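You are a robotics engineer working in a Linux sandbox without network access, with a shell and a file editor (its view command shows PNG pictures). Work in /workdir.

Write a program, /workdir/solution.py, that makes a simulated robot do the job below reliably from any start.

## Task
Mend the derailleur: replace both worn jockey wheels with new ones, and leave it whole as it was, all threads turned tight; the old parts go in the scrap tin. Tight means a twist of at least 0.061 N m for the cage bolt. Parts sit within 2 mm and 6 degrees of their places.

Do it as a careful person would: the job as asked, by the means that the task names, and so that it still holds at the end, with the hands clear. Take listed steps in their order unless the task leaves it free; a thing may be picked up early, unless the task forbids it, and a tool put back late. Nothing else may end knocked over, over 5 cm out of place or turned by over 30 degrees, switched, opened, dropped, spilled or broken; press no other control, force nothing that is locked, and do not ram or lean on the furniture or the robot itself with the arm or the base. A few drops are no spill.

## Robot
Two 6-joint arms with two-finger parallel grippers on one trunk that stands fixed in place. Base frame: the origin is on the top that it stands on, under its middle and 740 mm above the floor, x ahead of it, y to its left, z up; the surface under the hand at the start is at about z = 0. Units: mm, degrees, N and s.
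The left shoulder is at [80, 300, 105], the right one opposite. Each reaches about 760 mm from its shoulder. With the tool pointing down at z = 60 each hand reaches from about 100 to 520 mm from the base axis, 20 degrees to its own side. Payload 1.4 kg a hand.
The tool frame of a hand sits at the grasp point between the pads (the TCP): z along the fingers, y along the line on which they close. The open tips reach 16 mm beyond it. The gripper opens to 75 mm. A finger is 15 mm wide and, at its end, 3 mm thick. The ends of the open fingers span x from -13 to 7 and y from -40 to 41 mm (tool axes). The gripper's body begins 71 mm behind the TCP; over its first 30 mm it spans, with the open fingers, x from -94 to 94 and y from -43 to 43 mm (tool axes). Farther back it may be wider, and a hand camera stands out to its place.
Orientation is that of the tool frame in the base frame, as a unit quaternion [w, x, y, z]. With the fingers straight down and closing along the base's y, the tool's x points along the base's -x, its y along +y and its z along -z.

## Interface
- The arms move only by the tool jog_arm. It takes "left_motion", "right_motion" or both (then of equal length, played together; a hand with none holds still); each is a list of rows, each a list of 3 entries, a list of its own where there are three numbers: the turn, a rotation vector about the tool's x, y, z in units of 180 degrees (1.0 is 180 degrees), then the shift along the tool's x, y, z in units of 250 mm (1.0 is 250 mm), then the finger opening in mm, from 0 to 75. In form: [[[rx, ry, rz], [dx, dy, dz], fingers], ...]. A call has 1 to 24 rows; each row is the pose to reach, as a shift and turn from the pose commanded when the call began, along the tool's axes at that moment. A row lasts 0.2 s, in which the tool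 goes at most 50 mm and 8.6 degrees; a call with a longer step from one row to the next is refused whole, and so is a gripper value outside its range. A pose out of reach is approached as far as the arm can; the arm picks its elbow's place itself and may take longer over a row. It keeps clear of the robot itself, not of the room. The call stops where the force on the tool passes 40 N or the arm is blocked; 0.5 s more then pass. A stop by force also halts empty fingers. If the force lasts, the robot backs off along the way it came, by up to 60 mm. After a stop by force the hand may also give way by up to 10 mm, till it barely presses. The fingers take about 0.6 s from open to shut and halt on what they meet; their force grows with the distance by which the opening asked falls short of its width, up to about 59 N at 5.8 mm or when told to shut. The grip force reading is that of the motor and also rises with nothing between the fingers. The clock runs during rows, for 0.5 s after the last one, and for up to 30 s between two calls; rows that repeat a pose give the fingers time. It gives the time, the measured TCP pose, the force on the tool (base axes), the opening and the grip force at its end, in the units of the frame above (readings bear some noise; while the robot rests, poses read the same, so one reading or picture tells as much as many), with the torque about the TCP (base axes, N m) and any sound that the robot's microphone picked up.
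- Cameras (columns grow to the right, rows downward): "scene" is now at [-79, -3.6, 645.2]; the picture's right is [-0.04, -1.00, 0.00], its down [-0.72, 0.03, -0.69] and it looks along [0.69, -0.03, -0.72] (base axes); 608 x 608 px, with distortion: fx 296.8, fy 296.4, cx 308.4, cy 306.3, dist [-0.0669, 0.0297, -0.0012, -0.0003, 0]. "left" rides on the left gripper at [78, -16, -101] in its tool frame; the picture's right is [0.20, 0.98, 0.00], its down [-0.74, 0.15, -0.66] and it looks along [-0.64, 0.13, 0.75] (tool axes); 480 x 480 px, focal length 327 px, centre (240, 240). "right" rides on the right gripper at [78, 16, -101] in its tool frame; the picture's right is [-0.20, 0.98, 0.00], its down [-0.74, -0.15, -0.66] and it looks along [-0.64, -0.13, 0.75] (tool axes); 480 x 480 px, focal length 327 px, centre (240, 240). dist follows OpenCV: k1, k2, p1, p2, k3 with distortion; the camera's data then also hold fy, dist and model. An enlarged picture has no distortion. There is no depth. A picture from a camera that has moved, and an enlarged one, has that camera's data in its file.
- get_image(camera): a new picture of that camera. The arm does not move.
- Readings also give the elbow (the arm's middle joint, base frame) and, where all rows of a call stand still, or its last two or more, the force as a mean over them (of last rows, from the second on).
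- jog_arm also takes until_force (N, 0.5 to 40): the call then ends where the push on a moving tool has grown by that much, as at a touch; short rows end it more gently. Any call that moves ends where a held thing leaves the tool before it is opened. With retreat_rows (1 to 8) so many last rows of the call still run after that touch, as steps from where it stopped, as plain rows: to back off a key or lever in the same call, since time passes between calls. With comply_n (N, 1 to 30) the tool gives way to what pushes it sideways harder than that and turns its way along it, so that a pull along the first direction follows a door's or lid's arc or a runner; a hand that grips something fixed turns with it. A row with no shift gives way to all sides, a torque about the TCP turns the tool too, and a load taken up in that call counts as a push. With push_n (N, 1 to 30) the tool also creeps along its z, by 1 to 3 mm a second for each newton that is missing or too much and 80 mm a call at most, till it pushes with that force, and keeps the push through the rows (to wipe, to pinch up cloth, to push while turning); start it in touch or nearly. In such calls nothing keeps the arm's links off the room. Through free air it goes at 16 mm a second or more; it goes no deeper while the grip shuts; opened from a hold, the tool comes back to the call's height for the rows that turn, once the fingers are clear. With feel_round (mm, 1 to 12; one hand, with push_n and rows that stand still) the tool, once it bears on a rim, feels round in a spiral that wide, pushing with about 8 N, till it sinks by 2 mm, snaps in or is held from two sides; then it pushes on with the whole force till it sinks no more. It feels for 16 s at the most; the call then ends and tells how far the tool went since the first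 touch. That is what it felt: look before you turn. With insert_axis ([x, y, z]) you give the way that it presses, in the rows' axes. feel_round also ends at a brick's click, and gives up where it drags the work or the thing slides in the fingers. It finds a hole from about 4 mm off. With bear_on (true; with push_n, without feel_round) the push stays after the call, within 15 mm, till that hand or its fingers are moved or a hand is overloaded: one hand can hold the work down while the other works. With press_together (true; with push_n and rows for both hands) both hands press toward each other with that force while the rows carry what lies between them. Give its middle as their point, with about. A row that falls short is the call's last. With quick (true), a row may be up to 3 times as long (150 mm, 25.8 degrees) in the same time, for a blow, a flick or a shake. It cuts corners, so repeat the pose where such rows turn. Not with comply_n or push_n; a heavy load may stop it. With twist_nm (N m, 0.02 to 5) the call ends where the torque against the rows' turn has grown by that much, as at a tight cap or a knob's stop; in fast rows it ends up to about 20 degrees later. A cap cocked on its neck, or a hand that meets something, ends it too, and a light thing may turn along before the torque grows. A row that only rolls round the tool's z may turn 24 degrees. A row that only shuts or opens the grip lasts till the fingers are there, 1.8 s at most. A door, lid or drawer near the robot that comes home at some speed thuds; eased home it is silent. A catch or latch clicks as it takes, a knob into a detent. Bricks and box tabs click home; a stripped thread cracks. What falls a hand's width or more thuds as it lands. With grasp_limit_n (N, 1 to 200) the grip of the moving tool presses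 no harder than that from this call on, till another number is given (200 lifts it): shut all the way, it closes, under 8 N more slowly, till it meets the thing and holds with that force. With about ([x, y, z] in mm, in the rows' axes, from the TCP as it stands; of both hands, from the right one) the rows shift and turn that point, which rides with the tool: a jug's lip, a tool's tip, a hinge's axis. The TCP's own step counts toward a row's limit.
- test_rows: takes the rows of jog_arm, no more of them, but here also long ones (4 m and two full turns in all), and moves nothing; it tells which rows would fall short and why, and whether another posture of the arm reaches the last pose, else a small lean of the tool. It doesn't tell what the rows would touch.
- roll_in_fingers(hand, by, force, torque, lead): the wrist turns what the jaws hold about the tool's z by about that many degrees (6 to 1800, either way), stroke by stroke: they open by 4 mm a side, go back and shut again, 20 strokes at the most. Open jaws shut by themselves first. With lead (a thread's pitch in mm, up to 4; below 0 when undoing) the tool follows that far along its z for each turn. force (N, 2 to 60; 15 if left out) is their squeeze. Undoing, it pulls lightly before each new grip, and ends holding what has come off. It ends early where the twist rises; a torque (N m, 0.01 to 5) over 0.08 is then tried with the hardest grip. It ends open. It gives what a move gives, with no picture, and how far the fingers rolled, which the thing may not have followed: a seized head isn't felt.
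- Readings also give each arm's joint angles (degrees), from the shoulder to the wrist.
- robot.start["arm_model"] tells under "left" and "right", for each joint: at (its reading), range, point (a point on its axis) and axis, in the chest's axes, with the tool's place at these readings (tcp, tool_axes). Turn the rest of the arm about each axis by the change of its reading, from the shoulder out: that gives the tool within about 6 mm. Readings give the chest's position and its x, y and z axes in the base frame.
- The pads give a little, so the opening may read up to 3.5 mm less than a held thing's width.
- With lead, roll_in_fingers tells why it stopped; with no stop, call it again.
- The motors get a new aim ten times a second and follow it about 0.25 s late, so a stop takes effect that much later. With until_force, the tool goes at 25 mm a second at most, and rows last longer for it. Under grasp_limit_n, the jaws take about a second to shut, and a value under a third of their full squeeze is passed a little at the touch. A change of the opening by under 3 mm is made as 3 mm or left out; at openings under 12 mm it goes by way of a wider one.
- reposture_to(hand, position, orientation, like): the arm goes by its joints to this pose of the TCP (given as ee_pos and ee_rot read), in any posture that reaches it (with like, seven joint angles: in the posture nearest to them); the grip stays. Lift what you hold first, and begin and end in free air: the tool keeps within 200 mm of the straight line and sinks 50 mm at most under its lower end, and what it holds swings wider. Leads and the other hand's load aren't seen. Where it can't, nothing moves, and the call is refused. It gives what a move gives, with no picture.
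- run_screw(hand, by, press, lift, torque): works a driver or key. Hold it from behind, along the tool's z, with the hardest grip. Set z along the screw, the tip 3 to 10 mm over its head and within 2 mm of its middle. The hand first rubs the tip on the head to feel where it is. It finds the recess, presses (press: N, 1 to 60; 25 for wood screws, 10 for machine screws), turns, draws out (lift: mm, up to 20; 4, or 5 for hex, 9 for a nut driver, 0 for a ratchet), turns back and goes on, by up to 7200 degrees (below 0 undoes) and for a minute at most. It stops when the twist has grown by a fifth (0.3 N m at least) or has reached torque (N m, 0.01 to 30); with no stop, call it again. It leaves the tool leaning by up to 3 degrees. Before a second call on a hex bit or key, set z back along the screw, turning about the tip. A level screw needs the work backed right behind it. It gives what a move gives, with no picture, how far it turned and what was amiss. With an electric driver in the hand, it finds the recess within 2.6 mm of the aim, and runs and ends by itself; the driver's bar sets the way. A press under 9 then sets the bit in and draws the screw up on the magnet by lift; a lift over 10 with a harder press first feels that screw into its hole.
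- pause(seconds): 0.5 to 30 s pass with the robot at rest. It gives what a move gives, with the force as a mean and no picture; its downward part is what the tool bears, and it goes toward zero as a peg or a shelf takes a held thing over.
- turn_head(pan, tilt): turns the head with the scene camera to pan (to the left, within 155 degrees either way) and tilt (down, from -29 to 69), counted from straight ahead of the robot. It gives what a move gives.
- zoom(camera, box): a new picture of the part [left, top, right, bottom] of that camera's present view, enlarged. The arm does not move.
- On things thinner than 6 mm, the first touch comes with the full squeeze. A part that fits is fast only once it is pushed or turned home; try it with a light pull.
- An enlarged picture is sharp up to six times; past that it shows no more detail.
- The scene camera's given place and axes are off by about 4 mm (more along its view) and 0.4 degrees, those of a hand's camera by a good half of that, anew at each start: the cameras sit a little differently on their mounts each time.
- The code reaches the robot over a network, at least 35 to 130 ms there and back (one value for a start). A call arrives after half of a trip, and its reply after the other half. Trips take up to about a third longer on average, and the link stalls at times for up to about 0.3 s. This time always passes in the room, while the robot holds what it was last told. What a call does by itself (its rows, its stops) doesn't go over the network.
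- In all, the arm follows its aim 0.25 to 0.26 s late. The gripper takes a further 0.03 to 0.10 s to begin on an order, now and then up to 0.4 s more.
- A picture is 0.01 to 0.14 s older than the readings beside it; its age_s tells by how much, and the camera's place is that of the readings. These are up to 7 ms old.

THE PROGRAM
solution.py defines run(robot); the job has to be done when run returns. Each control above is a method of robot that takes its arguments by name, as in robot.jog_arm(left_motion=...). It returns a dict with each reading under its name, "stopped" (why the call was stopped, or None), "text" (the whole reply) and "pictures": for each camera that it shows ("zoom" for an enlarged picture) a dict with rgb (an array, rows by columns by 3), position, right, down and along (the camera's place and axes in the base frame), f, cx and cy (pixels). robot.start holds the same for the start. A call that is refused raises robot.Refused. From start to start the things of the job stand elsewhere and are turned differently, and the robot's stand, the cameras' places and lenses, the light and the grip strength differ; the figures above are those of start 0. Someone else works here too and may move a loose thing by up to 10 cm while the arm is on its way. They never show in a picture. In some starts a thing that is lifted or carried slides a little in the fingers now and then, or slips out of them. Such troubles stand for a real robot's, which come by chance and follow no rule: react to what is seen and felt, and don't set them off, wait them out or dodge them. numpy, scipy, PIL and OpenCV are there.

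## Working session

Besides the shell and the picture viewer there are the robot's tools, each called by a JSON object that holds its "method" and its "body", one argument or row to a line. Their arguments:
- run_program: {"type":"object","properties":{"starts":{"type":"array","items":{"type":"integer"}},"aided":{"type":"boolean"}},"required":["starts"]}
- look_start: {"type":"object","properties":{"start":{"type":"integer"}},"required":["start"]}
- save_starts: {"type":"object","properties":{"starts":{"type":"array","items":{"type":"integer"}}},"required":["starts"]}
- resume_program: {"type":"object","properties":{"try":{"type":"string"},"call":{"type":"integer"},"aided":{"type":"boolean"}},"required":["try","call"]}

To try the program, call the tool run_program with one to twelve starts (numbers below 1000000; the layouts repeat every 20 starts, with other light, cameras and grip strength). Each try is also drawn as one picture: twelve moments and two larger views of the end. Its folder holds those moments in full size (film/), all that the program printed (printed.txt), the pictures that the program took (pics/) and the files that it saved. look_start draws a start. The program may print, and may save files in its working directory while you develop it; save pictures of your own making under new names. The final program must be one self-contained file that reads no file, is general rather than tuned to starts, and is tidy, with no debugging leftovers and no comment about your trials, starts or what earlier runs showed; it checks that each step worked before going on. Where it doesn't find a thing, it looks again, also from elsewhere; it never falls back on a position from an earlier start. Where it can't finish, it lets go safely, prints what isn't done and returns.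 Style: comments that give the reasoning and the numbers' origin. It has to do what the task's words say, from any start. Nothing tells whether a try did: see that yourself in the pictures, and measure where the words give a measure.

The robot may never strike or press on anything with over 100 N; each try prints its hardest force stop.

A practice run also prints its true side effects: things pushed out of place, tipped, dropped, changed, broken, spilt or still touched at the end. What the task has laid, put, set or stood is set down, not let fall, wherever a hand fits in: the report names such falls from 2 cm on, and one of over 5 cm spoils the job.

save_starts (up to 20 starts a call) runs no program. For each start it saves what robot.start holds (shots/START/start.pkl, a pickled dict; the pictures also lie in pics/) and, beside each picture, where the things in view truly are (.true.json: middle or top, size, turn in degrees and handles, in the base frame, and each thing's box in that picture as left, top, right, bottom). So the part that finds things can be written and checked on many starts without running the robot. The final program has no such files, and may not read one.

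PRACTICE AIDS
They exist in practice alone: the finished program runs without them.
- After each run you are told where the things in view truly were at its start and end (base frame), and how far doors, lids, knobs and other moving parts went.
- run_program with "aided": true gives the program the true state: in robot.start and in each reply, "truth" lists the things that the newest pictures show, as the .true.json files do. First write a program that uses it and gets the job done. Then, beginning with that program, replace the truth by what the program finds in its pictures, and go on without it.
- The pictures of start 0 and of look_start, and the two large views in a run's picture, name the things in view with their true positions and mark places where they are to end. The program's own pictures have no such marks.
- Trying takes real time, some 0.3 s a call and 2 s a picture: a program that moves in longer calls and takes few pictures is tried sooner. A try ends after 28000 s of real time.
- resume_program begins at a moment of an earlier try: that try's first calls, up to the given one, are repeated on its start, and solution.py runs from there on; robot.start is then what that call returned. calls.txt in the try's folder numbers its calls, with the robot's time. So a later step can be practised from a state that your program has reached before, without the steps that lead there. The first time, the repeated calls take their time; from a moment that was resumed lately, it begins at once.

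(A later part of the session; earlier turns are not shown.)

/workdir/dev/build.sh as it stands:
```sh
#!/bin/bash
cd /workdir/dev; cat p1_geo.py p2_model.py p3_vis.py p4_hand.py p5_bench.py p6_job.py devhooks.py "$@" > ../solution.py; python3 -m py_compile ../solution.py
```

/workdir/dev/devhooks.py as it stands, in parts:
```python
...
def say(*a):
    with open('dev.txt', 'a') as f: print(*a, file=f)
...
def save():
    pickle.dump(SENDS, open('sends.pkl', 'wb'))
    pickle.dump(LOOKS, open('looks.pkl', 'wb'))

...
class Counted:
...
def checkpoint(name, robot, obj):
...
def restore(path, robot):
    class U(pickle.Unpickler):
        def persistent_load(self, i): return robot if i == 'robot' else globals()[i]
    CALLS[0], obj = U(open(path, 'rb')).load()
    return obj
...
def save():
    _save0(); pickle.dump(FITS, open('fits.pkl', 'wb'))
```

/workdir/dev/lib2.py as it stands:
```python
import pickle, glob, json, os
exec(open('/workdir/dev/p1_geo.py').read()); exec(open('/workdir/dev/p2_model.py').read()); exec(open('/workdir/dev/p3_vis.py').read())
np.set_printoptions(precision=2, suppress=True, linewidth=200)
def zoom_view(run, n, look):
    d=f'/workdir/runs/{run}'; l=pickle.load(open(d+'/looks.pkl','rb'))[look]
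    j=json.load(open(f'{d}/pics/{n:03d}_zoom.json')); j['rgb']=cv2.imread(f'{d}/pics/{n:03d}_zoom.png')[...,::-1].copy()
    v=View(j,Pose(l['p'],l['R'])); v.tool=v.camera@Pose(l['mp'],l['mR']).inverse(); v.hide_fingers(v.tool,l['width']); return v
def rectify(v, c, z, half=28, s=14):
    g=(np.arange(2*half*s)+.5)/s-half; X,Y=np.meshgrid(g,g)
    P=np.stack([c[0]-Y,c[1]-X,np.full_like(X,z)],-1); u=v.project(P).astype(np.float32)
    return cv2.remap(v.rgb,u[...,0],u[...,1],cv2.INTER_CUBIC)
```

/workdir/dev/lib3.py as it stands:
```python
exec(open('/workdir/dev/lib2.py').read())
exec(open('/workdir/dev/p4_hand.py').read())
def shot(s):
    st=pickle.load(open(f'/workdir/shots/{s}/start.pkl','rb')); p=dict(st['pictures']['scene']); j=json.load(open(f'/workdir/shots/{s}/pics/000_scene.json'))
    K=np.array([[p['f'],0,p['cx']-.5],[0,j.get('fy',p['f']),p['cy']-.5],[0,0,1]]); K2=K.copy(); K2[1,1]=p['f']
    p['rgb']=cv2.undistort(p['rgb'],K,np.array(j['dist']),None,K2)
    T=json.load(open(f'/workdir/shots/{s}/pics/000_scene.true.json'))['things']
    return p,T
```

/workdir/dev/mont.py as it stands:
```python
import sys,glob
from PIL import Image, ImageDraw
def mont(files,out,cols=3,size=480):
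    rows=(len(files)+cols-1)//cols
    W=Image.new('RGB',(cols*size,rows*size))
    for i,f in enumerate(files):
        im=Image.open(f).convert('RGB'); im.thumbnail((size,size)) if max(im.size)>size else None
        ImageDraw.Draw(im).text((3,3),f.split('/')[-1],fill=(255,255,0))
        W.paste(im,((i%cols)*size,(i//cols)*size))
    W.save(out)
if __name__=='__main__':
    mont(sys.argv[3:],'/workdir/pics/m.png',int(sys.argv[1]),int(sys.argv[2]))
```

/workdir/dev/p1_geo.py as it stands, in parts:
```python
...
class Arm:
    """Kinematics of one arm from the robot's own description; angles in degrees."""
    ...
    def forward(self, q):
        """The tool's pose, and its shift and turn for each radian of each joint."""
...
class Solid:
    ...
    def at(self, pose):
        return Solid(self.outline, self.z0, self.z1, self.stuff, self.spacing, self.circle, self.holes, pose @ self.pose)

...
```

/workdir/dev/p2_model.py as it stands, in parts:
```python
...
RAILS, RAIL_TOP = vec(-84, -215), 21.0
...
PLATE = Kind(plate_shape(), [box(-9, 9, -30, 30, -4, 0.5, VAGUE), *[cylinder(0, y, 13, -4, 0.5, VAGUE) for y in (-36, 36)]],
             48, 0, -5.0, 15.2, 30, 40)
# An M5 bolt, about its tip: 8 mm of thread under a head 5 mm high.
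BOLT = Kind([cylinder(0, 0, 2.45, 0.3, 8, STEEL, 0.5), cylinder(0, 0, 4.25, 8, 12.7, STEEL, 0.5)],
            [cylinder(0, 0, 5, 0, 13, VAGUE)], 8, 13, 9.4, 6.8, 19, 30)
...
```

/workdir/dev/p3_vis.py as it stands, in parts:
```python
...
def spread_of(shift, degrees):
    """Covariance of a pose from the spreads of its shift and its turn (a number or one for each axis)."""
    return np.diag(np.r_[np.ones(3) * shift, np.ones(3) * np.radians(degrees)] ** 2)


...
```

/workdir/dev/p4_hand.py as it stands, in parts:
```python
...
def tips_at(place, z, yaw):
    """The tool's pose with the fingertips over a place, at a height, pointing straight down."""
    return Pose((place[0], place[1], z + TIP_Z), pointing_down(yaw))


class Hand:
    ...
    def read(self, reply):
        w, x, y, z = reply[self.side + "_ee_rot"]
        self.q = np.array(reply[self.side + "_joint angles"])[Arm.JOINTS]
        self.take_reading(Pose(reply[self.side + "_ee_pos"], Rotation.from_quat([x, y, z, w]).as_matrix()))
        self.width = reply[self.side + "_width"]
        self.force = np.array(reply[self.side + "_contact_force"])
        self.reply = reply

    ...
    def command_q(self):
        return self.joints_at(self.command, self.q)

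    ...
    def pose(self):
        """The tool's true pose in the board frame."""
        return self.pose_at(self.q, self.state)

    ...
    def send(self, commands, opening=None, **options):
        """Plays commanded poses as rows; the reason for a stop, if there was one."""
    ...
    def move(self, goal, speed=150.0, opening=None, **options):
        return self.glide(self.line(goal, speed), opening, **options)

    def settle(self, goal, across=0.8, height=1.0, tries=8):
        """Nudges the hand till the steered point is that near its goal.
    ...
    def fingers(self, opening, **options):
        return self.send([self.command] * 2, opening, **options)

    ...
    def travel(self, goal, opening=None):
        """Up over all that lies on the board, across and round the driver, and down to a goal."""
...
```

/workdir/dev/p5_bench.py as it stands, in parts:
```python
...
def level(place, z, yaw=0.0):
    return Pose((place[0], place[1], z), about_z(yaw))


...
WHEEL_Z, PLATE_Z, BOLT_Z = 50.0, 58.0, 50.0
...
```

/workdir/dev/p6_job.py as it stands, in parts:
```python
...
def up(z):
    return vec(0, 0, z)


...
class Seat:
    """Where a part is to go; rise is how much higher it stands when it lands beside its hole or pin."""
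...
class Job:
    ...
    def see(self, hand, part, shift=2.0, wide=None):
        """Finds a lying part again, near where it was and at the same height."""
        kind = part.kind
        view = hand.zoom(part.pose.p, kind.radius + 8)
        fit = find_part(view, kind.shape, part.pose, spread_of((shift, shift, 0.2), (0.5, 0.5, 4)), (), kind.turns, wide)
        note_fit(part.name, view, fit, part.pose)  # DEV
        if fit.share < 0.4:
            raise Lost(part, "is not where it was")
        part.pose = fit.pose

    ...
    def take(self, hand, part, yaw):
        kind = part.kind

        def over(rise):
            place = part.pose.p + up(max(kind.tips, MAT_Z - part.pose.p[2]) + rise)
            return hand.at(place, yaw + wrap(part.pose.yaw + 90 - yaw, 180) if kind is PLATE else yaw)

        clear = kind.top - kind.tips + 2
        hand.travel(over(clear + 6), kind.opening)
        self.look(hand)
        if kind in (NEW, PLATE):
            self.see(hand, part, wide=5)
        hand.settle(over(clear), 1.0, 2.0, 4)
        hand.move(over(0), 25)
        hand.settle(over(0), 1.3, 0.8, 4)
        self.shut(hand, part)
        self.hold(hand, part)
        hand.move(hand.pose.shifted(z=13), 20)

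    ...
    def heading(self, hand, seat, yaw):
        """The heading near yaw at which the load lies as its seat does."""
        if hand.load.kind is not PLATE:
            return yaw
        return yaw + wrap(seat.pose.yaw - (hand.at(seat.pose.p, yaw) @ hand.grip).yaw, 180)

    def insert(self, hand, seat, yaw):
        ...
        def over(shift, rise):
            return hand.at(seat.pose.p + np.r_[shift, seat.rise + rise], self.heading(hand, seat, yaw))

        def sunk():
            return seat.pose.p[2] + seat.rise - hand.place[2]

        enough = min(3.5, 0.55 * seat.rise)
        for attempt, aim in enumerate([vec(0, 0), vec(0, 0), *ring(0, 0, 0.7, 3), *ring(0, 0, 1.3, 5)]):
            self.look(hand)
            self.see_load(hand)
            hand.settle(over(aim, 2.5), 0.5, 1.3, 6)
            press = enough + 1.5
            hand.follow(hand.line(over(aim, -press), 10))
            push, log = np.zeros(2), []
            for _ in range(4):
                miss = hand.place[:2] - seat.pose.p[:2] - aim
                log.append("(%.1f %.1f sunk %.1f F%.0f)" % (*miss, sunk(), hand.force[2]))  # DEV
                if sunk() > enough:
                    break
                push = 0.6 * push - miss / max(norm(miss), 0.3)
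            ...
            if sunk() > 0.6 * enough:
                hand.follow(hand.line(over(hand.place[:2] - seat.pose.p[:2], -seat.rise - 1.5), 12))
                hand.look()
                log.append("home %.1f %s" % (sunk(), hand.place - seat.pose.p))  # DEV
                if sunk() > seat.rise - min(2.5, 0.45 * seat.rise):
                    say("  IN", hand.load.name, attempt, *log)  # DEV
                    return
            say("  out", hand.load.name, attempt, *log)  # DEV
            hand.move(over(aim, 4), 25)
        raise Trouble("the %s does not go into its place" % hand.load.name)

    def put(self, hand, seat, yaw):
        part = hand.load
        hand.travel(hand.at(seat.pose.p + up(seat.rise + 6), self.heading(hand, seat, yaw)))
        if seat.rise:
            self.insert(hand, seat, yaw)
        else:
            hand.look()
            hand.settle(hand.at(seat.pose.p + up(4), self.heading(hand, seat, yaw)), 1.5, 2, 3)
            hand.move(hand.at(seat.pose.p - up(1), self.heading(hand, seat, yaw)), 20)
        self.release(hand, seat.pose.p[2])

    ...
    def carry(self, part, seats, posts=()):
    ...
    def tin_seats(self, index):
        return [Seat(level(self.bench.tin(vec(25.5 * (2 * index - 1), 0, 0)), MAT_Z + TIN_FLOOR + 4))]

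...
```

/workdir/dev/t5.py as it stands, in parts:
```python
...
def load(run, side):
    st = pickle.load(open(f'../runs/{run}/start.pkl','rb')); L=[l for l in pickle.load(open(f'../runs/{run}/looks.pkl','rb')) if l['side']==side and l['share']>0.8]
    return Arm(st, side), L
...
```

View /workdir/pics/m.png

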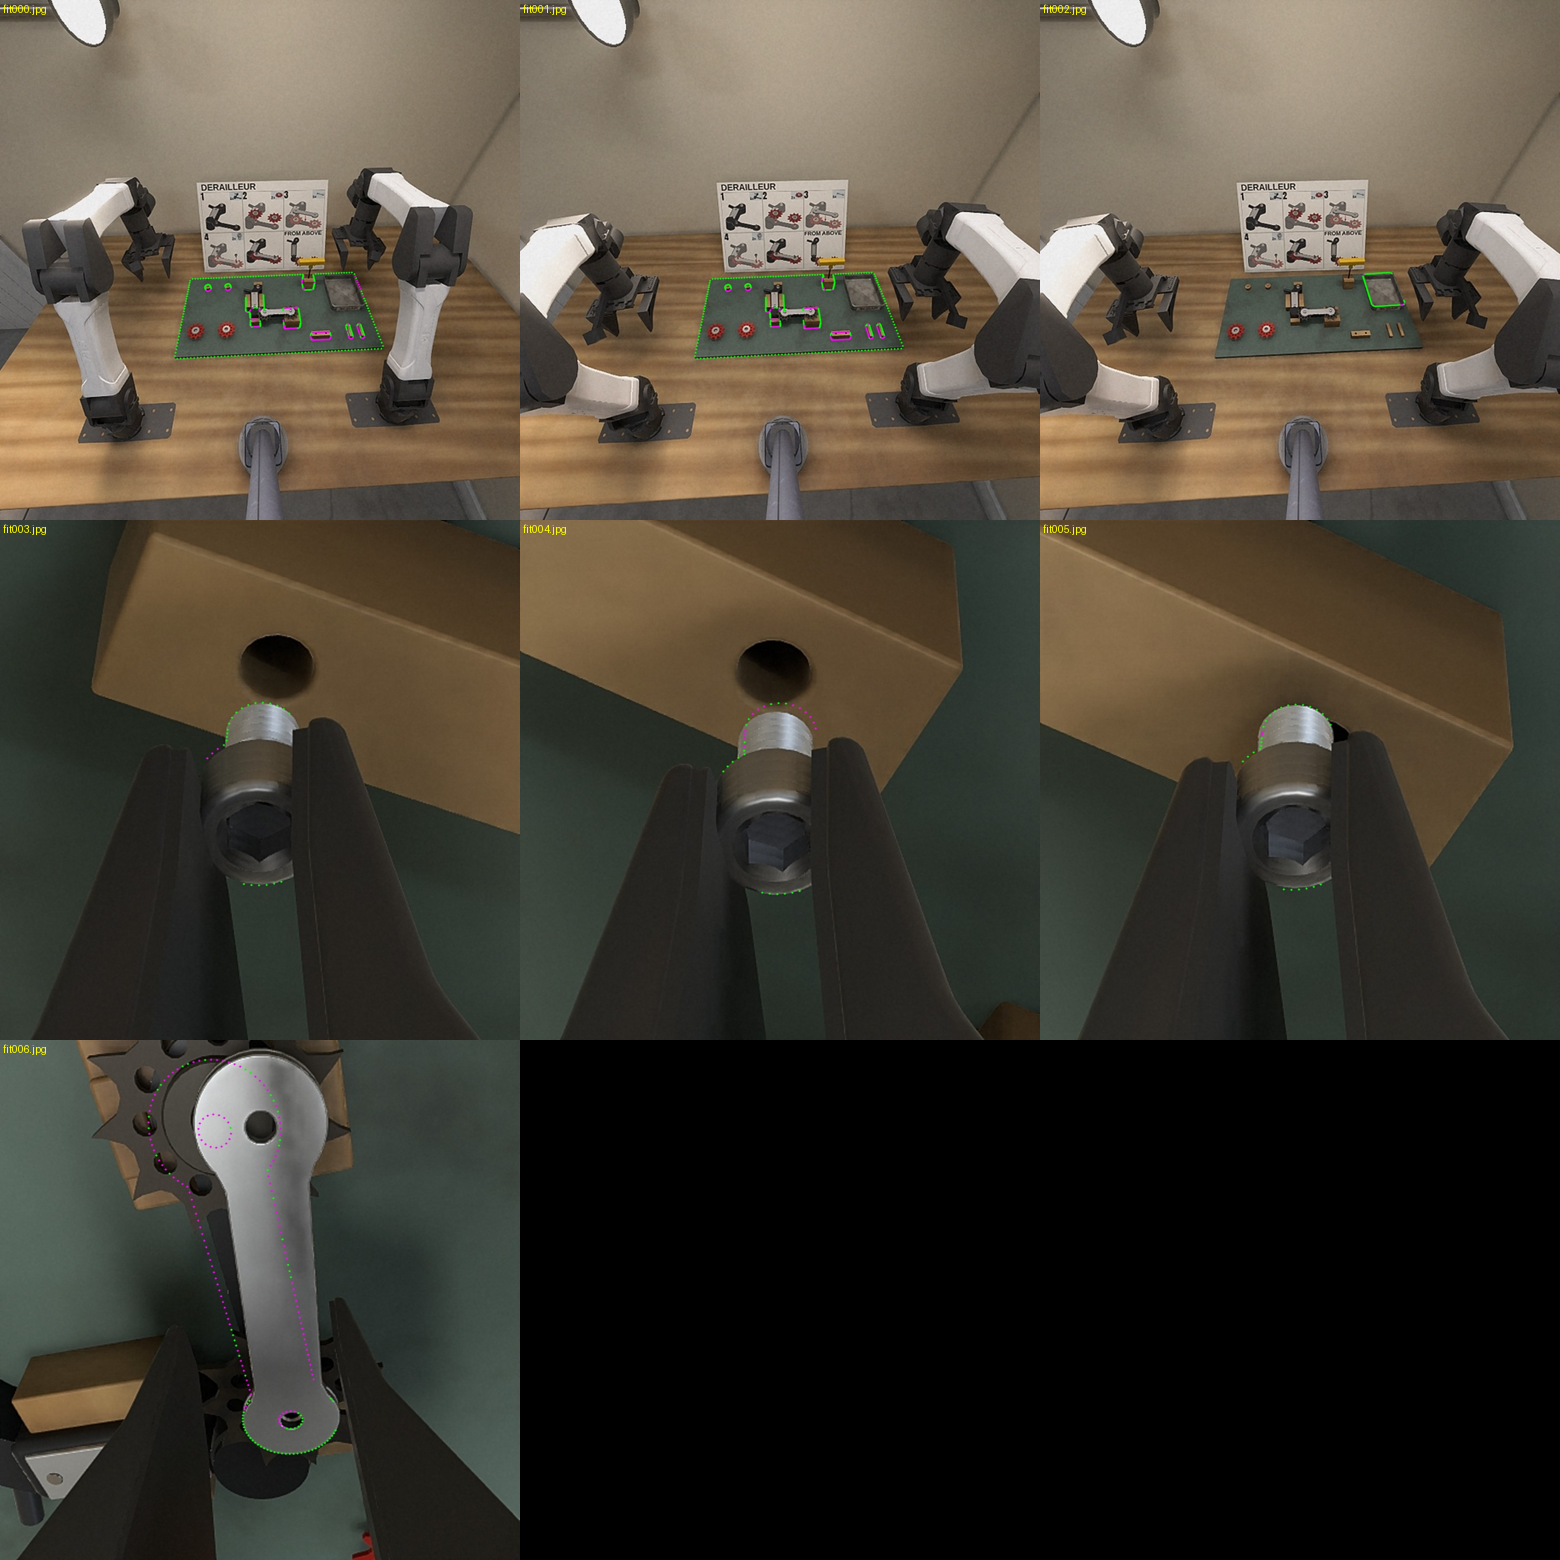

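```bash
cd /workdir/dev; python3 - <<'E'
s=open('p2_model.py').read()
s=s.replace("48, 0, -5.0, 15.2, 30, 40)","48, 0, -5.0, 15.2, 30, 40, tuple(range(-14, 15, 2)))")
open('p2_model.py','w').write(s)
s=open('p6_job.py').read()
s=s.replace("self.see(hand, part, wide=5)","self.see(hand, part, 4, wide=9)")
s=s.replace("spread_of((shift, shift, 0.2), (0.5, 0.5, 4))","spread_of((shift, shift, 0.5), (0.7, 0.7, 4))")
s=s.replace("hand.travel(hand.at(seat.pose.p + up(seat.rise + 6), self.heading(hand, seat, yaw)))","hand.travel(hand.at(seat.pose.p + up(seat.rise + (14 if part.kind is BOLT else 6)), self.heading(hand, seat, yaw)))")
s=s.replace("            hand.settle(over(aim, 2.5), 0.5, 1.3, 6)\n","            hand.move(over(aim, 2.5), 30)\n            hand.settle(over(aim, 2.5), 0.5, 1.3, 6)\n")
s=s.replace("hand.move(over(aim, 4), 25)","hand.move(over(aim, 14 if hand.load.kind is BOLT else 6), 25)")
open('p6_job.py','w').write(s)
E
cat > e14.py <<'E'
def run(robot):
    robot = Counted(robot)
    try:
        job = restore('/workdir/runs/017_start0/ck_bolts.pkl', robot); B = job.bench
        job.carry(B.plate, lambda: [Seat(level(RAILS, RAIL_TOP + 3))])
        for i in (0, 1): job.carry(B.worn[i], lambda: job.tin_seats(i))
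        checkpoint('bare', robot, job)
        for i in (0, 1): job.carry(B.new[i], lambda: [Seat(level(B.posts[i], WHEEL_Z), 10)], [i])
        checkpoint('wheels', robot, job)
        job.carry(B.plate, job.plate_seat, [0, 1])
        checkpoint('plated', robot, job)
    finally: save()
E
./build.sh e14.py
```

```text
(no output)
```

{"method": "resume_program", "body": {
  "try": "017_start0",
  "call": 247,
  "aided": true
}}

```text
start 0: the program crashed; ended at 615 s after 88 calls; force stops 0; side effects: none; picture: runs/018_start0/film.png
truly, at the start (base frame, mm): red jockey wheel middle [265.0, 90.0, 25.0], turned -90.0 degrees; red jockey wheel middle [265.0, 175.0, 25.0], turned -90.0 degrees; silver cage plate middle [295.0, -55.0, 56.0], turned -90.0 degrees; worn jockey wheel middle [295.0, -19.0, 50.0], turned -90.0 degrees; worn jockey wheel middle [295.0, -91.0, 50.0], turned -90.0 degrees; scrap tin top [380.0, -270.0, 13.0], turned -90.0 degrees; scrap tin middle [380.0, -270.0, 22.0], turned -90.0 degrees; yellow hex driver middle [420.0, -165.0, 71.0], turned -90.0 degrees; derailleur job board middle [335.0, -55.0, 25.0], turned -90.0 degrees; long-cage derailleur middle [349.0, -30.0, 32.0], turned -90.0 degrees; derailleur leaflet middle [594.0, -30.0, 133.0], turned -91.0 degrees
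truly, at the end (base frame, mm): red jockey wheel middle [265.0, 90.0, 25.0], turned -90.0 degrees; red jockey wheel middle [265.0, 175.0, 25.0], turned -90.0 degrees; silver cage plate middle [250.0, -272.0, 22.0], turned -91.0 degrees; worn jockey wheel middle [408.0, -266.0, 17.0], turned -133.0 degrees; worn jockey wheel middle [357.0, -268.0, 17.0], turned -134.0 degrees; scrap tin top [380.0, -270.0, 13.0], turned -90.0 degrees; long-cage derailleur middle [348.0, -31.0, 32.0], turned -90.0 degrees; derailleur job board middle [335.0, -55.0, 25.0], turned -90.0 degrees; yellow hex driver middle [419.0, -164.0, 71.0], turned -89.0 degrees; derailleur leaflet middle [594.0, -30.0, 133.0], turned -91.0 degrees; scrap tin middle [380.0, -270.0, 22.0], turned -90.0 degrees
Traceback (most recent call last):
  File "solution.py", line 1417, in run
    for i in (0, 1): job.carry(B.new[i], lambda: [Seat(level(B.posts[i], WHEEL_Z), 10)], [i])
                     ~~~~~~~~~^^^^^^^^^^^^^^^^^^^^^^^^^^^^^^^^^^^^^^^^^^^^^^^^^^^^^^^^^^^^^^^
  File "solution.py", line 1274, in carry
    self.take(hand, part, yaw)
    ~~~~~~~~~^^^^^^^^^^^^^^^^^
  File "solution.py", line 1182, in take
    self.shut(hand, part)
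    ~~~~~~~~~^^^^^^^^^^^^
  File "solution.py", line 1191, in shut
    raise Lost(part, "is not between the fingers")
<run_path>.Lost: the right new wheel is not between the fingers
```

```bash
cd /workdir; cat runs/018_start0/dev.txt
```

```text
choose cage plate [np.float64(1.2), np.float64(91.2)] right [ -84. -215.   24.] (90.0, 90.0)
  fit 0 cage plate 154 0.74 [-43.98   0.05  58.55] yaw -6.4 tilt 0.6 moved [-3.98  0.05  0.55] [-0.3  -0.56 -6.37]
  fit 1 cage plate 88 0.79 [-44.44   0.02  59.17] yaw -5.5 tilt 1.1 moved [-0.46 -0.03  0.61] [-0.01 -0.54  0.83]
holds cage plate [ 1.64  0.13 10.09] r t 521.7 tip [-44.14   1.67  54.26] yaw 84.0 tilt 0.4 w 14.8 grip 37.8 F [-1.3 -2.7 -0.2] T [0.01, -0.05, -0.02]  
DONE cage plate [ -85.37 -215.81   24.  ] t 533.8 calls 272 [([250.0, -272.0, 22.0], -91.0, 0)]
choose right worn wheel [np.float64(0.1), np.float64(91.4)] right [  23.74 -213.     17.  ] (np.float64(52.42781599495396), np.float64(5.053708950310664))
holds right worn wheel [ 0.03 -0.16 11.62] r t 544.8 tip [-40.1  -35.9   46.62] yaw 52.6 tilt 0.4 w 46.4 grip 35.1 F [3.2 2.  2.5] T [-0.03, 0.09, 0.01]  
  look 5 right t 552.0 fit 27 0.96 tip [  20.61 -214.5    16.23] surprise [ 0.26 -1.62 -1.63] yaw 4.9 tilt 1.2 chi -11
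DONE right worn wheel [  22.86 -213.02   17.  ] t 559.4 calls 292 [([295.0, -19.0, 50.0], -87.0, 0), ([357.0, -268.0, 17.0], -134.0, 0)]
choose left worn wheel [np.float64(0.0), np.float64(91.0)] right [  74.73 -211.75   17.  ] (np.float64(51.10366234664116), np.float64(4.502854260879758))
holds left worn wheel [ 0.32  0.04 14.24] r t 577.9 tip [-39.77  36.23  49.24] yaw 51.0 tilt 0.4 w 46.4 grip 35.1 F [0.7 0.5 1. ] T [0.01, -0.02, -0.03]  
  look 8 right t 586.8 fit 31 0.94 tip [  73.86 -213.22   21.74] surprise [-0.19 -1.77 -0.65] yaw 4.5 tilt 0.2 chi -3
DONE left worn wheel [  74.18 -210.61   17.  ] t 592.1 calls 317 [([408.0, -266.0, 17.0], -133.0, 0), ([357.0, -268.0, 17.0], -134.0, 0)]
CHECKPOINT bare call 317
choose right new wheel [np.float64(0.2), np.float64(1.0)] right [-40. -36.  50.] (np.float64(63.479972180225474), np.float64(52.42781599495396))
  fit 2 post 0 87 0.99 [-40.53 -36.88  56.  ] yaw -0.0 tilt 0.0 moved [-0.53 -0.88 -0.  ] [ 0. -0. -0.]
  fit 3 right new wheel 188 0.82 [-70.21 144.67  26.19] yaw -8.3 tilt 0.4 moved [-0.21 -0.33  1.19] [ 0.32 -0.2  -8.27]
bad width r t 613.5 tip [-71.31 144.61  27.09] yaw 63.4 tilt 0.3 w 19.9 grip 34.7 F [-0.3 -0.8 -0.8] T [0.03, -0.03, 0.02]  
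```

```bash
cd /workdir; R=runs/018_start0; ls $R/film; python3 dev/mont.py 3 520 $R/fit00[0-3].jpg $R/look008.jpg $R/look009.jpg; cat > dev/t13.py <<'E'
exec(open('/workdir/dev/lib3.py').read())
import sys
S=pickle.load(open(sys.argv[1]+'/sends.pkl','rb'))
for s in S:
    if float(sys.argv[2])<=s['t']<=float(sys.argv[3]): print(s['t'],len(s['cs']),'q1',s['q1'],'cmd-q',s['cs'][-1]-s['q1'],'F',s['F'],s['w'],s['stopped'])
E
python3 dev/t13.py $R 560 620
```

```text
00_0s.png
01_25s.png
02_53s.png
03_86s.png
04_117s.png
05_149s.png
06_199s.png
07_261s.png
08_331s.png
09_410s.png
10_509s.png
11_615s.png
562.0 5 q1 [ 6.57 14.67 95.9  67.86 90.72  1.78] cmd-q [ 0.09 -1.38  0.77 -1.42  0.41 -0.01] F [ 0.3  0.1 -2.2] 57.7 None
565.4 14 q1 [51.14 28.95 72.99 73.78 89.15  0.14] cmd-q [ 0.77  0.08  1.04 -1.52  1.26  0.4 ] F [-3.3 -4.8 -2.2] 61.6 None
566.6 3 q1 [51.27 29.39 76.07 70.56 89.63  0.54] cmd-q [ 0.75 -0.01  1.72 -1.95  1.76  0.78] F [ 0.7 -0.4  1.3] 61.6 None
567.9 2 q1 [51.44 29.56 77.07 69.74 89.84  0.55] cmd-q [ 0.59 -0.05  2.03 -2.35  1.63  0.77] F [0.1 1.  1.2] 61.6 None
568.9 2 q1 [51.44 29.4  77.73 69.25 89.85  0.55] cmd-q [ 0.58  0.12  1.58 -2.04  1.63  0.77] F [0.7 0.4 0.3] 61.6 None
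569.9 2 q1 [51.3  29.58 77.19 69.22 90.04  0.64] cmd-q [ 0.06 -0.04  1.41 -2.02  1.44  0.68] F [-4.7 -6.3 -1.9] 61.6 None
570.9 2 q1 [51.31 29.59 77.41 69.23 90.04  0.79] cmd-q [ 0.06 -0.05  1.94 -2.02  1.43  0.52] F [-0.5  0.3  0.6] 61.6 None
572.1 3 q1 [51.48 29.65 79.08 67.6  90.06  0.83] cmd-q [-0.12  0.09  2.05 -2.28  0.83  0.05] F [ 0.  -0.5  1.6] 61.6 None
573.1 2 q1 [51.47 29.63 79.11 67.59 90.06  0.83] cmd-q [-0.07  0.11  2.11 -2.36  0.83  0.06] F [ 0.6 -0.4  0.9] 61.6 None
574.0 2 q1 [51.36 29.59 80.16 66.79 89.95  0.82] cmd-q [-0.06  0.25  1.16 -1.66  0.83 -0.04] F [0.2 1.1 1.7] 61.6 None
575.0 2 q1 [51.32 29.61 79.72 67.25 89.9   0.79] cmd-q [-0.02  0.33  0.43 -1.2   0.89  0.  ] F [-1.9 -1.4 -1. ] 61.6 None
576.0 2 q1 [51.3  29.69 78.91 67.56 89.84  0.76] cmd-q [ 0.    0.25  1.   -1.51  0.94  0.03] F [-2.  -2.2 -0.3] 61.6 None
577.9 2 q1 [51.2  29.7  78.89 67.69 89.53  0.67] cmd-q [ 0.1   0.24  1.02 -1.64  1.26  0.12] F [0.7 0.5 1. ] 46.4 None
579.7 5 q1 [51.02 29.55 75.68 70.73 89.57  0.65] cmd-q [ 0.14 -1.15  1.65 -1.75  1.22  0.18] F [ 1.1  0.  -2.7] 46.4 None
580.7 2 q1 [50.94 29.62 72.54 73.9  89.51  0.57] cmd-q [ 0.09 -1.04  1.04 -1.32  1.27  0.24] F [2.4 3.3 0.3] 46.4 None
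585.2 19 q1 [ 5.02 25.61 80.79 71.33 91.24  1.02] cmd-q [ 0.27 -0.18  0.51 -1.07  0.52  0.38] F [-4.1  0.  -1.5] 46.4 None
586.8 5 q1 [ 5.67 27.15 90.85 59.43 90.67  1.61] cmd-q [ 0.44  0.04  1.2  -1.76 -0.05  0.55] F [ 1.  -0.9  0.9] 46.4 None
588.1 2 q1 [ 5.62 27.35 90.93 59.01 90.32  1.64] cmd-q [-0.21  0.03  1.12 -1.76  0.04 -0.12] F [-0.5 -0.4  0.8] 46.4 None
589.3 3 q1 [ 5.64 27.39 91.47 58.42 90.32  1.66] cmd-q [-0.22  0.27  1.51 -2.21 -0.04 -0.13] F [2.2 0.2 3.5] 46.4 None
590.9 2 q1 [ 5.74 27.38 91.41 58.61 90.43  1.64] cmd-q [-0.32  0.29  1.57 -2.4  -0.15 -0.11] F [-1.6 -1.3 -0.9] 57.3 None
592.1 3 q1 [ 5.62 27.34 89.17 61.54 90.04  1.53] cmd-q [ 0.09 -1.62  0.69 -1.27  0.24  0.23] F [-1.1 -0.1 -0.9] 57.3 None
594.2 4 q1 [ 5.47 26.55 80.46 71.5  90.01  1.5 ] cmd-q [ 0.04 -1.53  0.72 -1.15  0.27  0.07] F [ 0.4  0.4 -1.6] 57.3 None
597.8 15 q1 [43.66 16.88 90.6  68.79 89.04 -8.38] cmd-q [ 0.3  -0.11  1.09 -1.54  1.17  0.53] F [-2.1 -1.9 -0.5] 62.4 None
598.8 2 q1 [43.76 16.87 92.29 67.09 89.88 -7.74] cmd-q [ 0.92  0.17  1.35 -1.8   1.37  0.62] F [1.4 0.5 0.7] 62.4 None
600.3 2 q1 [43.78 16.61 91.35 68.27 89.88 -7.72] cmd-q [ 0.9  -0.94  0.92 -1.65  1.37  0.6 ] F [4.3 3.7 0.1] 62.4 None
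602.8 9 q1 [63.78 42.54 50.9  75.54 90.09  0.98] cmd-q [ 0.39 -1.86  2.66 -2.49  1.19  0.13] F [ 2.2  2.5 -1.2] 62.4 None
604.2 4 q1 [63.55 51.29 43.28 80.64 89.36  0.67] cmd-q [ 0.04 -0.1   2.09 -1.98  1.23 -0.26] F [-3.6 -8.4 -1.7] 62.4 None
605.9 2 q1 [63.55 51.64 44.13 79.84 89.61  0.34] cmd-q [ 0.04 -0.53  3.66 -2.98  1.82  0.07] F [-1.1 -2.   1.7] 62.4 None
606.9 2 q1 [63.66 51.63 44.27 79.55 90.01  0.63] cmd-q [-0.07 -0.51  3.62 -3.08  1.55  0.37] F [0.  0.5 0.6] 62.4 None
607.9 2 q1 [63.69 51.4  45.31 78.88 90.05  0.66] cmd-q [-0.1  -0.29  2.67 -2.48  1.51  0.34] F [1.2 2.2 1.1] 62.4 None
608.9 2 q1 [63.68 51.4  45.77 79.01 90.04  0.81] cmd-q [-0.09 -0.29  2.21 -1.94  1.52  0.2 ] F [1.9 2.2 0.2] 62.4 None
610.1 3 q1 [63.67 51.12 48.12 76.47 89.79  0.77] cmd-q [-0.06 -1.17  2.11 -2.21  1.1  -0.29] F [2.7 5.9 1.5] 62.4 None
611.1 2 q1 [63.6  50.88 48.48 76.79 89.74  0.7 ] cmd-q [ 0.   -0.93  1.76 -1.8   1.16 -0.23] F [-0.4 -1.  -1.9] 62.4 None
613.5 2 q1 [63.66 50.57 48.13 77.09 89.83  0.75] cmd-q [-0.05 -0.63  2.11 -2.11  1.07 -0.28] F [-0.3 -0.8 -0.8] 19.9 None
614.9 2 q1 [63.65 50.56 48.58 76.65 89.83  0.75] cmd-q [-0.04 -0.62  1.65 -1.66  1.07 -0.27] F [1.5 4.3 1. ] 62.0 None
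```

View /workdir/runs/018_start0/film.png

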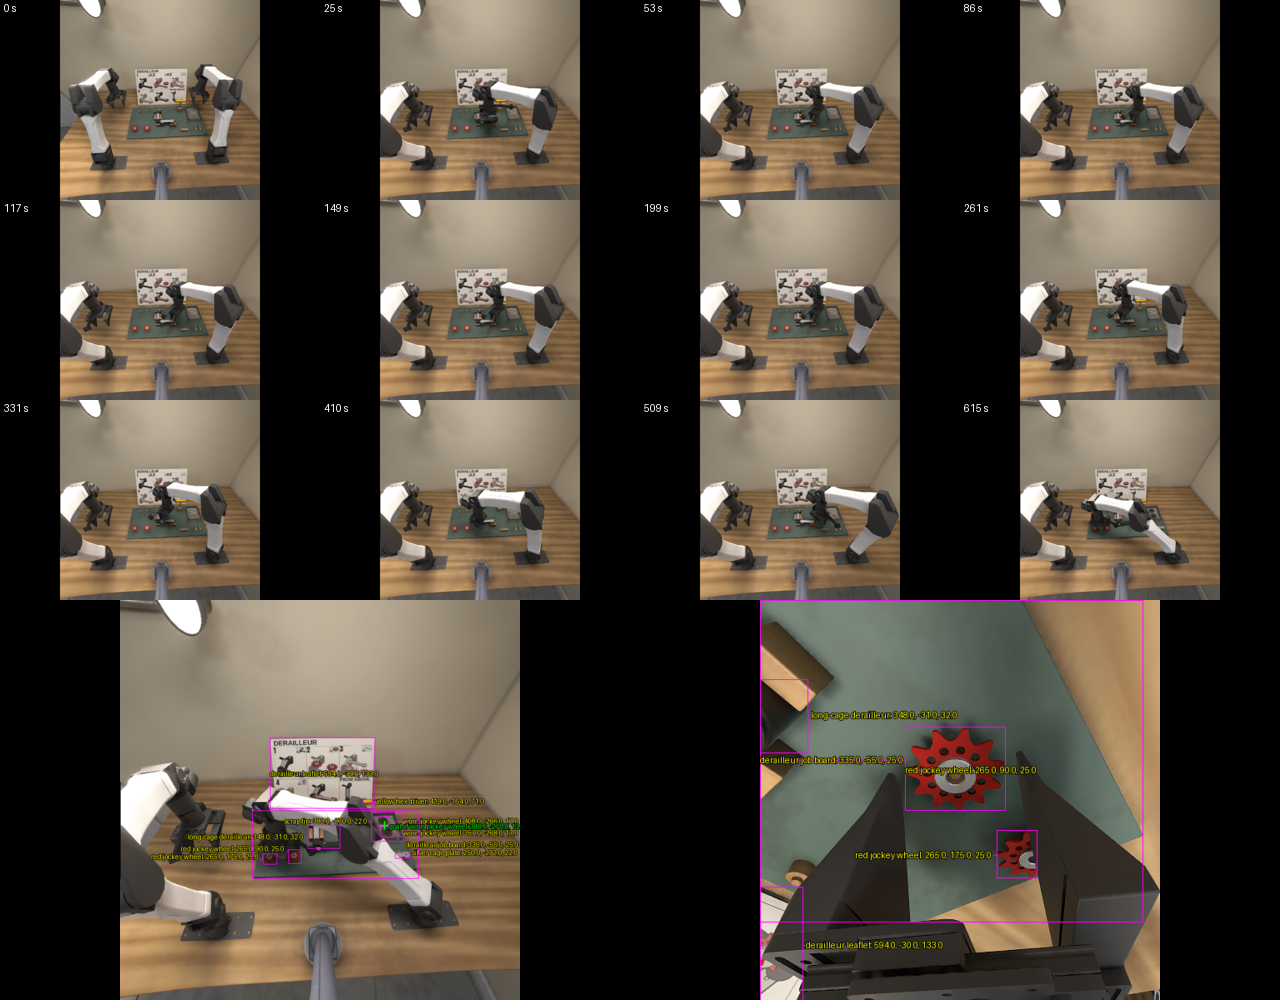

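```bash
cd /workdir/dev; cat > t14.py <<'E'
exec(open('/workdir/dev/lib3.py').read())
st=pickle.load(open('/workdir/shots/0/start.pkl','rb')); A=Arm(st,'right')
S=pickle.load(open('/workdir/runs/018_start0/sends.pkl','rb'))
for s in S:
    if s['side']!='right' or not(560<s['t']<579 or s['t']>600): continue
    J=A.forward(s['q1'])[1]; tau=J[:3].T@s['F']/1000+J[3:].T@np.array(s['T'])
    print(s['t'],len(s['cs']),'dc',(s['cs'][-1]-s['c0'])[:5],'dq',(s['q1']-s['q0'])[:5],'c-q',(s['cs'][-1]-s['q1'])[:5],'tau',tau[:5])
E
python3 t14.py; sed -n 1,60p kin.py | head -70
```

```text
562.0 5 dc [-0.08 -2.15 -8.37 10.67 -0.  ] dq [-0.17 -2.02 -8.72 10.84 -0.01] c-q [ 0.09 -1.38  0.77 -1.42  0.41] tau [ 0.01  0.58  0.36 -0.18  0.01]
565.4 14 dc [ 45.24  15.73 -22.64   5.82  -0.72] dq [ 44.57  14.27 -22.91   5.92  -1.57] c-q [ 0.77  0.08  1.04 -1.52  1.26] tau [-0.16  0.76  1.82  1.31  0.05]
566.6 3 dc [ 0.12  0.35  3.76 -3.65  0.99] dq [ 0.13  0.44  3.08 -3.22  0.48] c-q [ 0.75 -0.01  1.72 -1.95  1.76] tau [-0.28 -0.43 -0.29  0.04  0.1 ]
567.9 2 dc [-0.    0.13  1.31 -1.22  0.08] dq [ 0.24  0.37  0.71 -0.57  0.34] c-q [ 0.59 -0.05  2.03 -2.35  1.63] tau [ 0.23 -0.4  -0.44 -0.13 -0.1 ]
568.9 2 dc [ 0.   -0.    0.21 -0.19 -0.  ] dq [ 0.   -0.16  0.66 -0.49  0.  ] c-q [ 0.58  0.12  1.58 -2.04  1.63] tau [-0.07 -0.08 -0.22 -0.13  0.04]
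569.9 2 dc [-0.66  0.02 -0.72 -0.    0.  ] dq [-0.14  0.18 -0.55 -0.02  0.19] c-q [ 0.06 -0.04  1.41 -2.02  1.44] tau [-0.09  0.89  2.45  1.87  0.07]
570.9 2 dc [ 0.   -0.    0.75 -0.   -0.  ] dq [0.   0.01 0.23 0.01 0.01] c-q [ 0.06 -0.05  1.94 -2.02  1.43] tau [ 0.22 -0.19 -0.09  0.06 -0.08]
572.1 3 dc [ 0.    0.21  1.78 -1.89 -0.59] dq [ 0.17  0.07  1.67 -1.63  0.01] c-q [-0.12  0.09  2.05 -2.28  0.83] tau [-0.12 -0.55 -0.25  0.14  0.04]
573.1 2 dc [ 0.04 -0.    0.08 -0.09 -0.  ] dq [-0.01 -0.02  0.03 -0.01 -0.  ] c-q [-0.07  0.11  2.11 -2.36  0.83] tau [-0.22 -0.3  -0.19  0.03  0.13]
574.0 2 dc [-0.1  0.1  0.1 -0.1 -0.1] dq [-0.11 -0.04  1.05 -0.8  -0.1 ] c-q [-0.06  0.25  1.16 -1.66  0.83] tau [ 0.15 -0.61 -0.62 -0.16 -0.05]
575.0 2 dc [-0.    0.1  -1.16  0.92 -0.  ] dq [-0.04  0.02 -0.43  0.46 -0.05] c-q [-0.02  0.33  0.43 -1.2   0.89] tau [ 0.21  0.41  0.81  0.5  -0.07]
576.0 2 dc [ 0.   -0.   -0.24  0.    0.  ] dq [-0.03  0.08 -0.81  0.32 -0.06] c-q [ 0.    0.25  1.   -1.51  0.94] tau [ 0.07  0.23  0.87  0.73 -0.04]
577.9 2 dc [0. 0. 0. 0. 0.] dq [-0.1   0.01 -0.02  0.12 -0.31] c-q [ 0.1   0.24  1.02 -1.64  1.26] tau [-0.12 -0.4  -0.46 -0.19  0.05]
600.3 2 dc [ 0.   -1.37 -1.37  1.33  0.  ] dq [ 0.11 -0.23 -0.91  1.2   0.1 ] c-q [ 0.9  -0.94  0.92 -1.65  1.37] tau [-0.09 -0.02 -1.44 -1.31  0.04]
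602.8 9 dc [ 19.49  25.01 -38.72   6.44   0.03] dq [ 20.    25.93 -40.46   7.27   0.21] c-q [ 0.39 -1.86  2.66 -2.49  1.19] tau [-0.35  0.54 -0.3  -0.74  0.15]
604.2 4 dc [-0.58 10.51 -8.19  5.61 -0.7 ] dq [-0.23  8.75 -7.62  5.1  -0.74] c-q [ 0.04 -0.1   2.09 -1.98  1.23] tau [-0.23  1.02  2.17  2.12  0.12]
605.9 2 dc [-0.   -0.08  2.42 -1.79  0.84] dq [ 0.05  0.82  0.1  -0.28  0.28] c-q [ 0.04 -0.53  3.66 -2.98  1.82] tau [ 0.05 -0.64  0.08  0.59 -0.05]
606.9 2 dc [-0.    0.    0.09 -0.4   0.13] dq [ 0.11 -0.01  0.14 -0.3   0.4 ] c-q [-0.07 -0.51  3.62 -3.08  1.55] tau [ 0.13 -0.28 -0.23 -0.09 -0.11]
607.9 2 dc [-0.    0.    0.1  -0.06 -0.  ] dq [ 0.03 -0.23  1.05 -0.66  0.04] c-q [-0.1  -0.29  2.67 -2.48  1.51] tau [-0.04 -0.59 -0.77 -0.58 -0.04]
608.9 2 dc [-0.    0.   -0.    0.67 -0.  ] dq [-0.01 -0.    0.46  0.13 -0.01] c-q [-0.09 -0.29  2.21 -1.94  1.52] tau [-0.32 -0.22 -0.64 -0.67  0.09]
610.1 3 dc [ 0.01 -1.16  2.25 -2.81 -0.67] dq [-0.01 -0.28  2.35 -2.55 -0.25] c-q [-0.06 -1.17  2.11 -2.21  1.1 ] tau [ 0.08 -0.98 -1.75 -1.5  -0.02]
611.1 2 dc [-0.    0.   -0.    0.72 -0.  ] dq [-0.06 -0.24  0.35  0.32 -0.05] c-q [ 0.   -0.93  1.76 -1.8   1.16] tau [-0.03  0.82  0.61  0.15  0.03]
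613.5 2 dc [0. 0. 0. 0. 0.] dq [ 0.05 -0.31 -0.35  0.3   0.09] c-q [-0.05 -0.63  2.11 -2.11  1.07] tau [-0.02  0.35  0.33  0.15  0.03]
614.9 2 dc [0. 0. 0. 0. 0.] dq [-0.01 -0.01  0.45 -0.44 -0.  ] c-q [-0.04 -0.62  1.65 -1.66  1.07] tau [ 0.25 -0.69 -1.24 -1.08 -0.05]
import numpy as np, pickle
from scipy.spatial.transform import Rotation as Rot
np.set_printoptions(precision=2, suppress=True, linewidth=160)
DOWN=np.diag([-1.,1.,-1.])
def Rz(a): return Rot.from_euler('z',a,degrees=True).as_matrix()
def down(yaw,pitch=0): return Rz(yaw)@DOWN@Rot.from_euler('y',pitch,degrees=True).as_matrix()
J=[0,1,3,4,5,6]
class Kin:
    def __init__(s,start,side):
        m=start['arm_model'][side]; c=np.array(start['chest position'])
        s.at=np.array(m['at'])[J]; s.rng=np.array(m['range'])[J]; s.pt=np.array(m['point'])[J]+c; s.ax=np.array(m['axis'])[J]; s.ax/=np.linalg.norm(s.ax,axis=1)[:,None]
        s.tcp=np.array(m['tcp'])+c; s.R0=Rot.from_matrix(np.array(m['tool_axes']).T).as_matrix()
    def fk(s,q,jac=False):
        R=np.eye(3); t=np.zeros(3); A=[];P=[]
        for i in range(6):
            A.append(R@s.ax[i]); P.append(R@s.pt[i]+t)
            Q=Rot.from_rotvec(s.ax[i]*np.radians(q[i]-s.at[i])).as_matrix()
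            t=t+R@(s.pt[i]-Q@s.pt[i]); R=R@Q
        p=R@s.tcp+t
        if jac:
            A=np.array(A);P=np.array(P)
            return p,R@s.R0,np.vstack([np.cross(A,p-P).T,A.T])
        return p,R@s.R0
    def ik(s,p,R,q=None):
        q=s.at.copy() if q is None else q.copy()
        for _ in range(60):
            pp,RR,Jm=s.fk(q,True)
            e=np.r_[p-pp,200*Rot.from_matrix(R@RR.T).as_rotvec()]; Jm[3:]*=200
            if np.abs(e).max()<1e-2: break
            d=np.degrees(np.linalg.solve(Jm.T@Jm+10*np.eye(6),Jm.T@e)); q+=d*min(1,20/np.abs(d).max())
        return q,np.linalg.norm(e)
    def margin(s,q): return np.minimum(q-s.rng[:,0],s.rng[:,1]-q).min()
if __name__=='__main__':
    st=pickle.load(open('../shots/0/start.pkl','rb'))
    k=Kin(st,'right')
    print(k.fk(np.array([46.2,20.5,99.5,62.1,88,-43.7]))[0], k.fk(np.array([0.4,24.7,69.2,86.9,89.7,0.4]))[0])
    print(k.fk(np.array([0,0,90,90,90,0.])))
    for yaw in (0,90):
      print('yaw',yaw)
      for r in range(140,540,20):
        zs=[z for z in range(0,220,2) if (lambda q,e:e<.1 and k.margin(q)>0)(*k.ik(np.array([60+r,-300,z]),down(yaw)))]
        print(r,(zs[0],zs[-1]) if zs else None,end='; ')
      print()
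```

```bash
cd /workdir/dev; cat > e15.py <<'E'
def run(robot):
    robot = Counted(robot)
    try:
        job = restore('/workdir/runs/018_start0/ck_bare.pkl', robot); B = job.bench; H = job.hands[0]
        def watch(tag, n=6):
            say(tag, 'c-q', (H.command_q() - H.q)[:5], H.place, H.force)
            for k in range(n):
                H.read(robot.pause(seconds=0.5)); say('    ', H.reply['time'], (H.command_q() - H.q)[:5], H.place, H.force)
        def holds(tag, n=4):
            for k in range(n):
                H.send([H.command] * 2); say('  hold', H.reply['time'], (H.command_q() - H.q)[:5], H.place, H.force)
        for P, yaw in (((-70, 145), 63), ((-40, 36), 51)):
            H.travel(tips_at(P, 80, yaw)); watch('travel')
            H.move(tips_at(P, 64, yaw), 70); watch('down'); holds('')
            H.move(tips_at(P, 80, yaw), 70); watch('up')
            H.move(tips_at(P, 72, yaw), 15); watch('slow down'); holds('')
            H.fingers(0); watch('shut', 3); H.fingers(60); watch('open', 3)
    finally: save()
E
./build.sh e15.py
```

```text
(no output)
```

{"method": "resume_program", "body": {
  "try": "018_start0",
  "call": 317,
  "aided": true
}}

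```text
start 0: the program ran to its end; ended at 699 s after 90 calls; force stops 0; side effects: none; picture: runs/019_start0/film.png
truly, at the start (base frame, mm): red jockey wheel middle [265.0, 90.0, 25.0], turned -90.0 degrees; red jockey wheel middle [265.0, 175.0, 25.0], turned -90.0 degrees; silver cage plate middle [295.0, -55.0, 56.0], turned -90.0 degrees; worn jockey wheel middle [295.0, -19.0, 50.0], turned -90.0 degrees; worn jockey wheel middle [295.0, -91.0, 50.0], turned -90.0 degrees; scrap tin top [380.0, -270.0, 13.0], turned -90.0 degrees; scrap tin middle [380.0, -270.0, 22.0], turned -90.0 degrees; yellow hex driver middle [420.0, -165.0, 71.0], turned -90.0 degrees; derailleur job board middle [335.0, -55.0, 25.0], turned -90.0 degrees; long-cage derailleur middle [349.0, -30.0, 32.0], turned -90.0 degrees; derailleur leaflet middle [594.0, -30.0, 133.0], turned -91.0 degrees
truly, at the end (base frame, mm): red jockey wheel middle [265.0, 90.0, 25.0], turned -90.0 degrees; red jockey wheel middle [265.0, 175.0, 25.0], turned -90.0 degrees; silver cage plate middle [250.0, -272.0, 22.0], turned -91.0 degrees; worn jockey wheel middle [408.0, -266.0, 17.0], turned -133.0 degrees; long-cage derailleur middle [348.0, -31.0, 32.0], turned -90.0 degrees; derailleur job board middle [335.0, -55.0, 25.0], turned -90.0 degrees; yellow hex driver middle [422.0, -166.0, 71.0], turned -84.0 degrees; scrap tin middle [380.0, -270.0, 22.0], turned -90.0 degrees; derailleur leaflet middle [594.0, -30.0, 133.0], turned -91.0 degrees
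```

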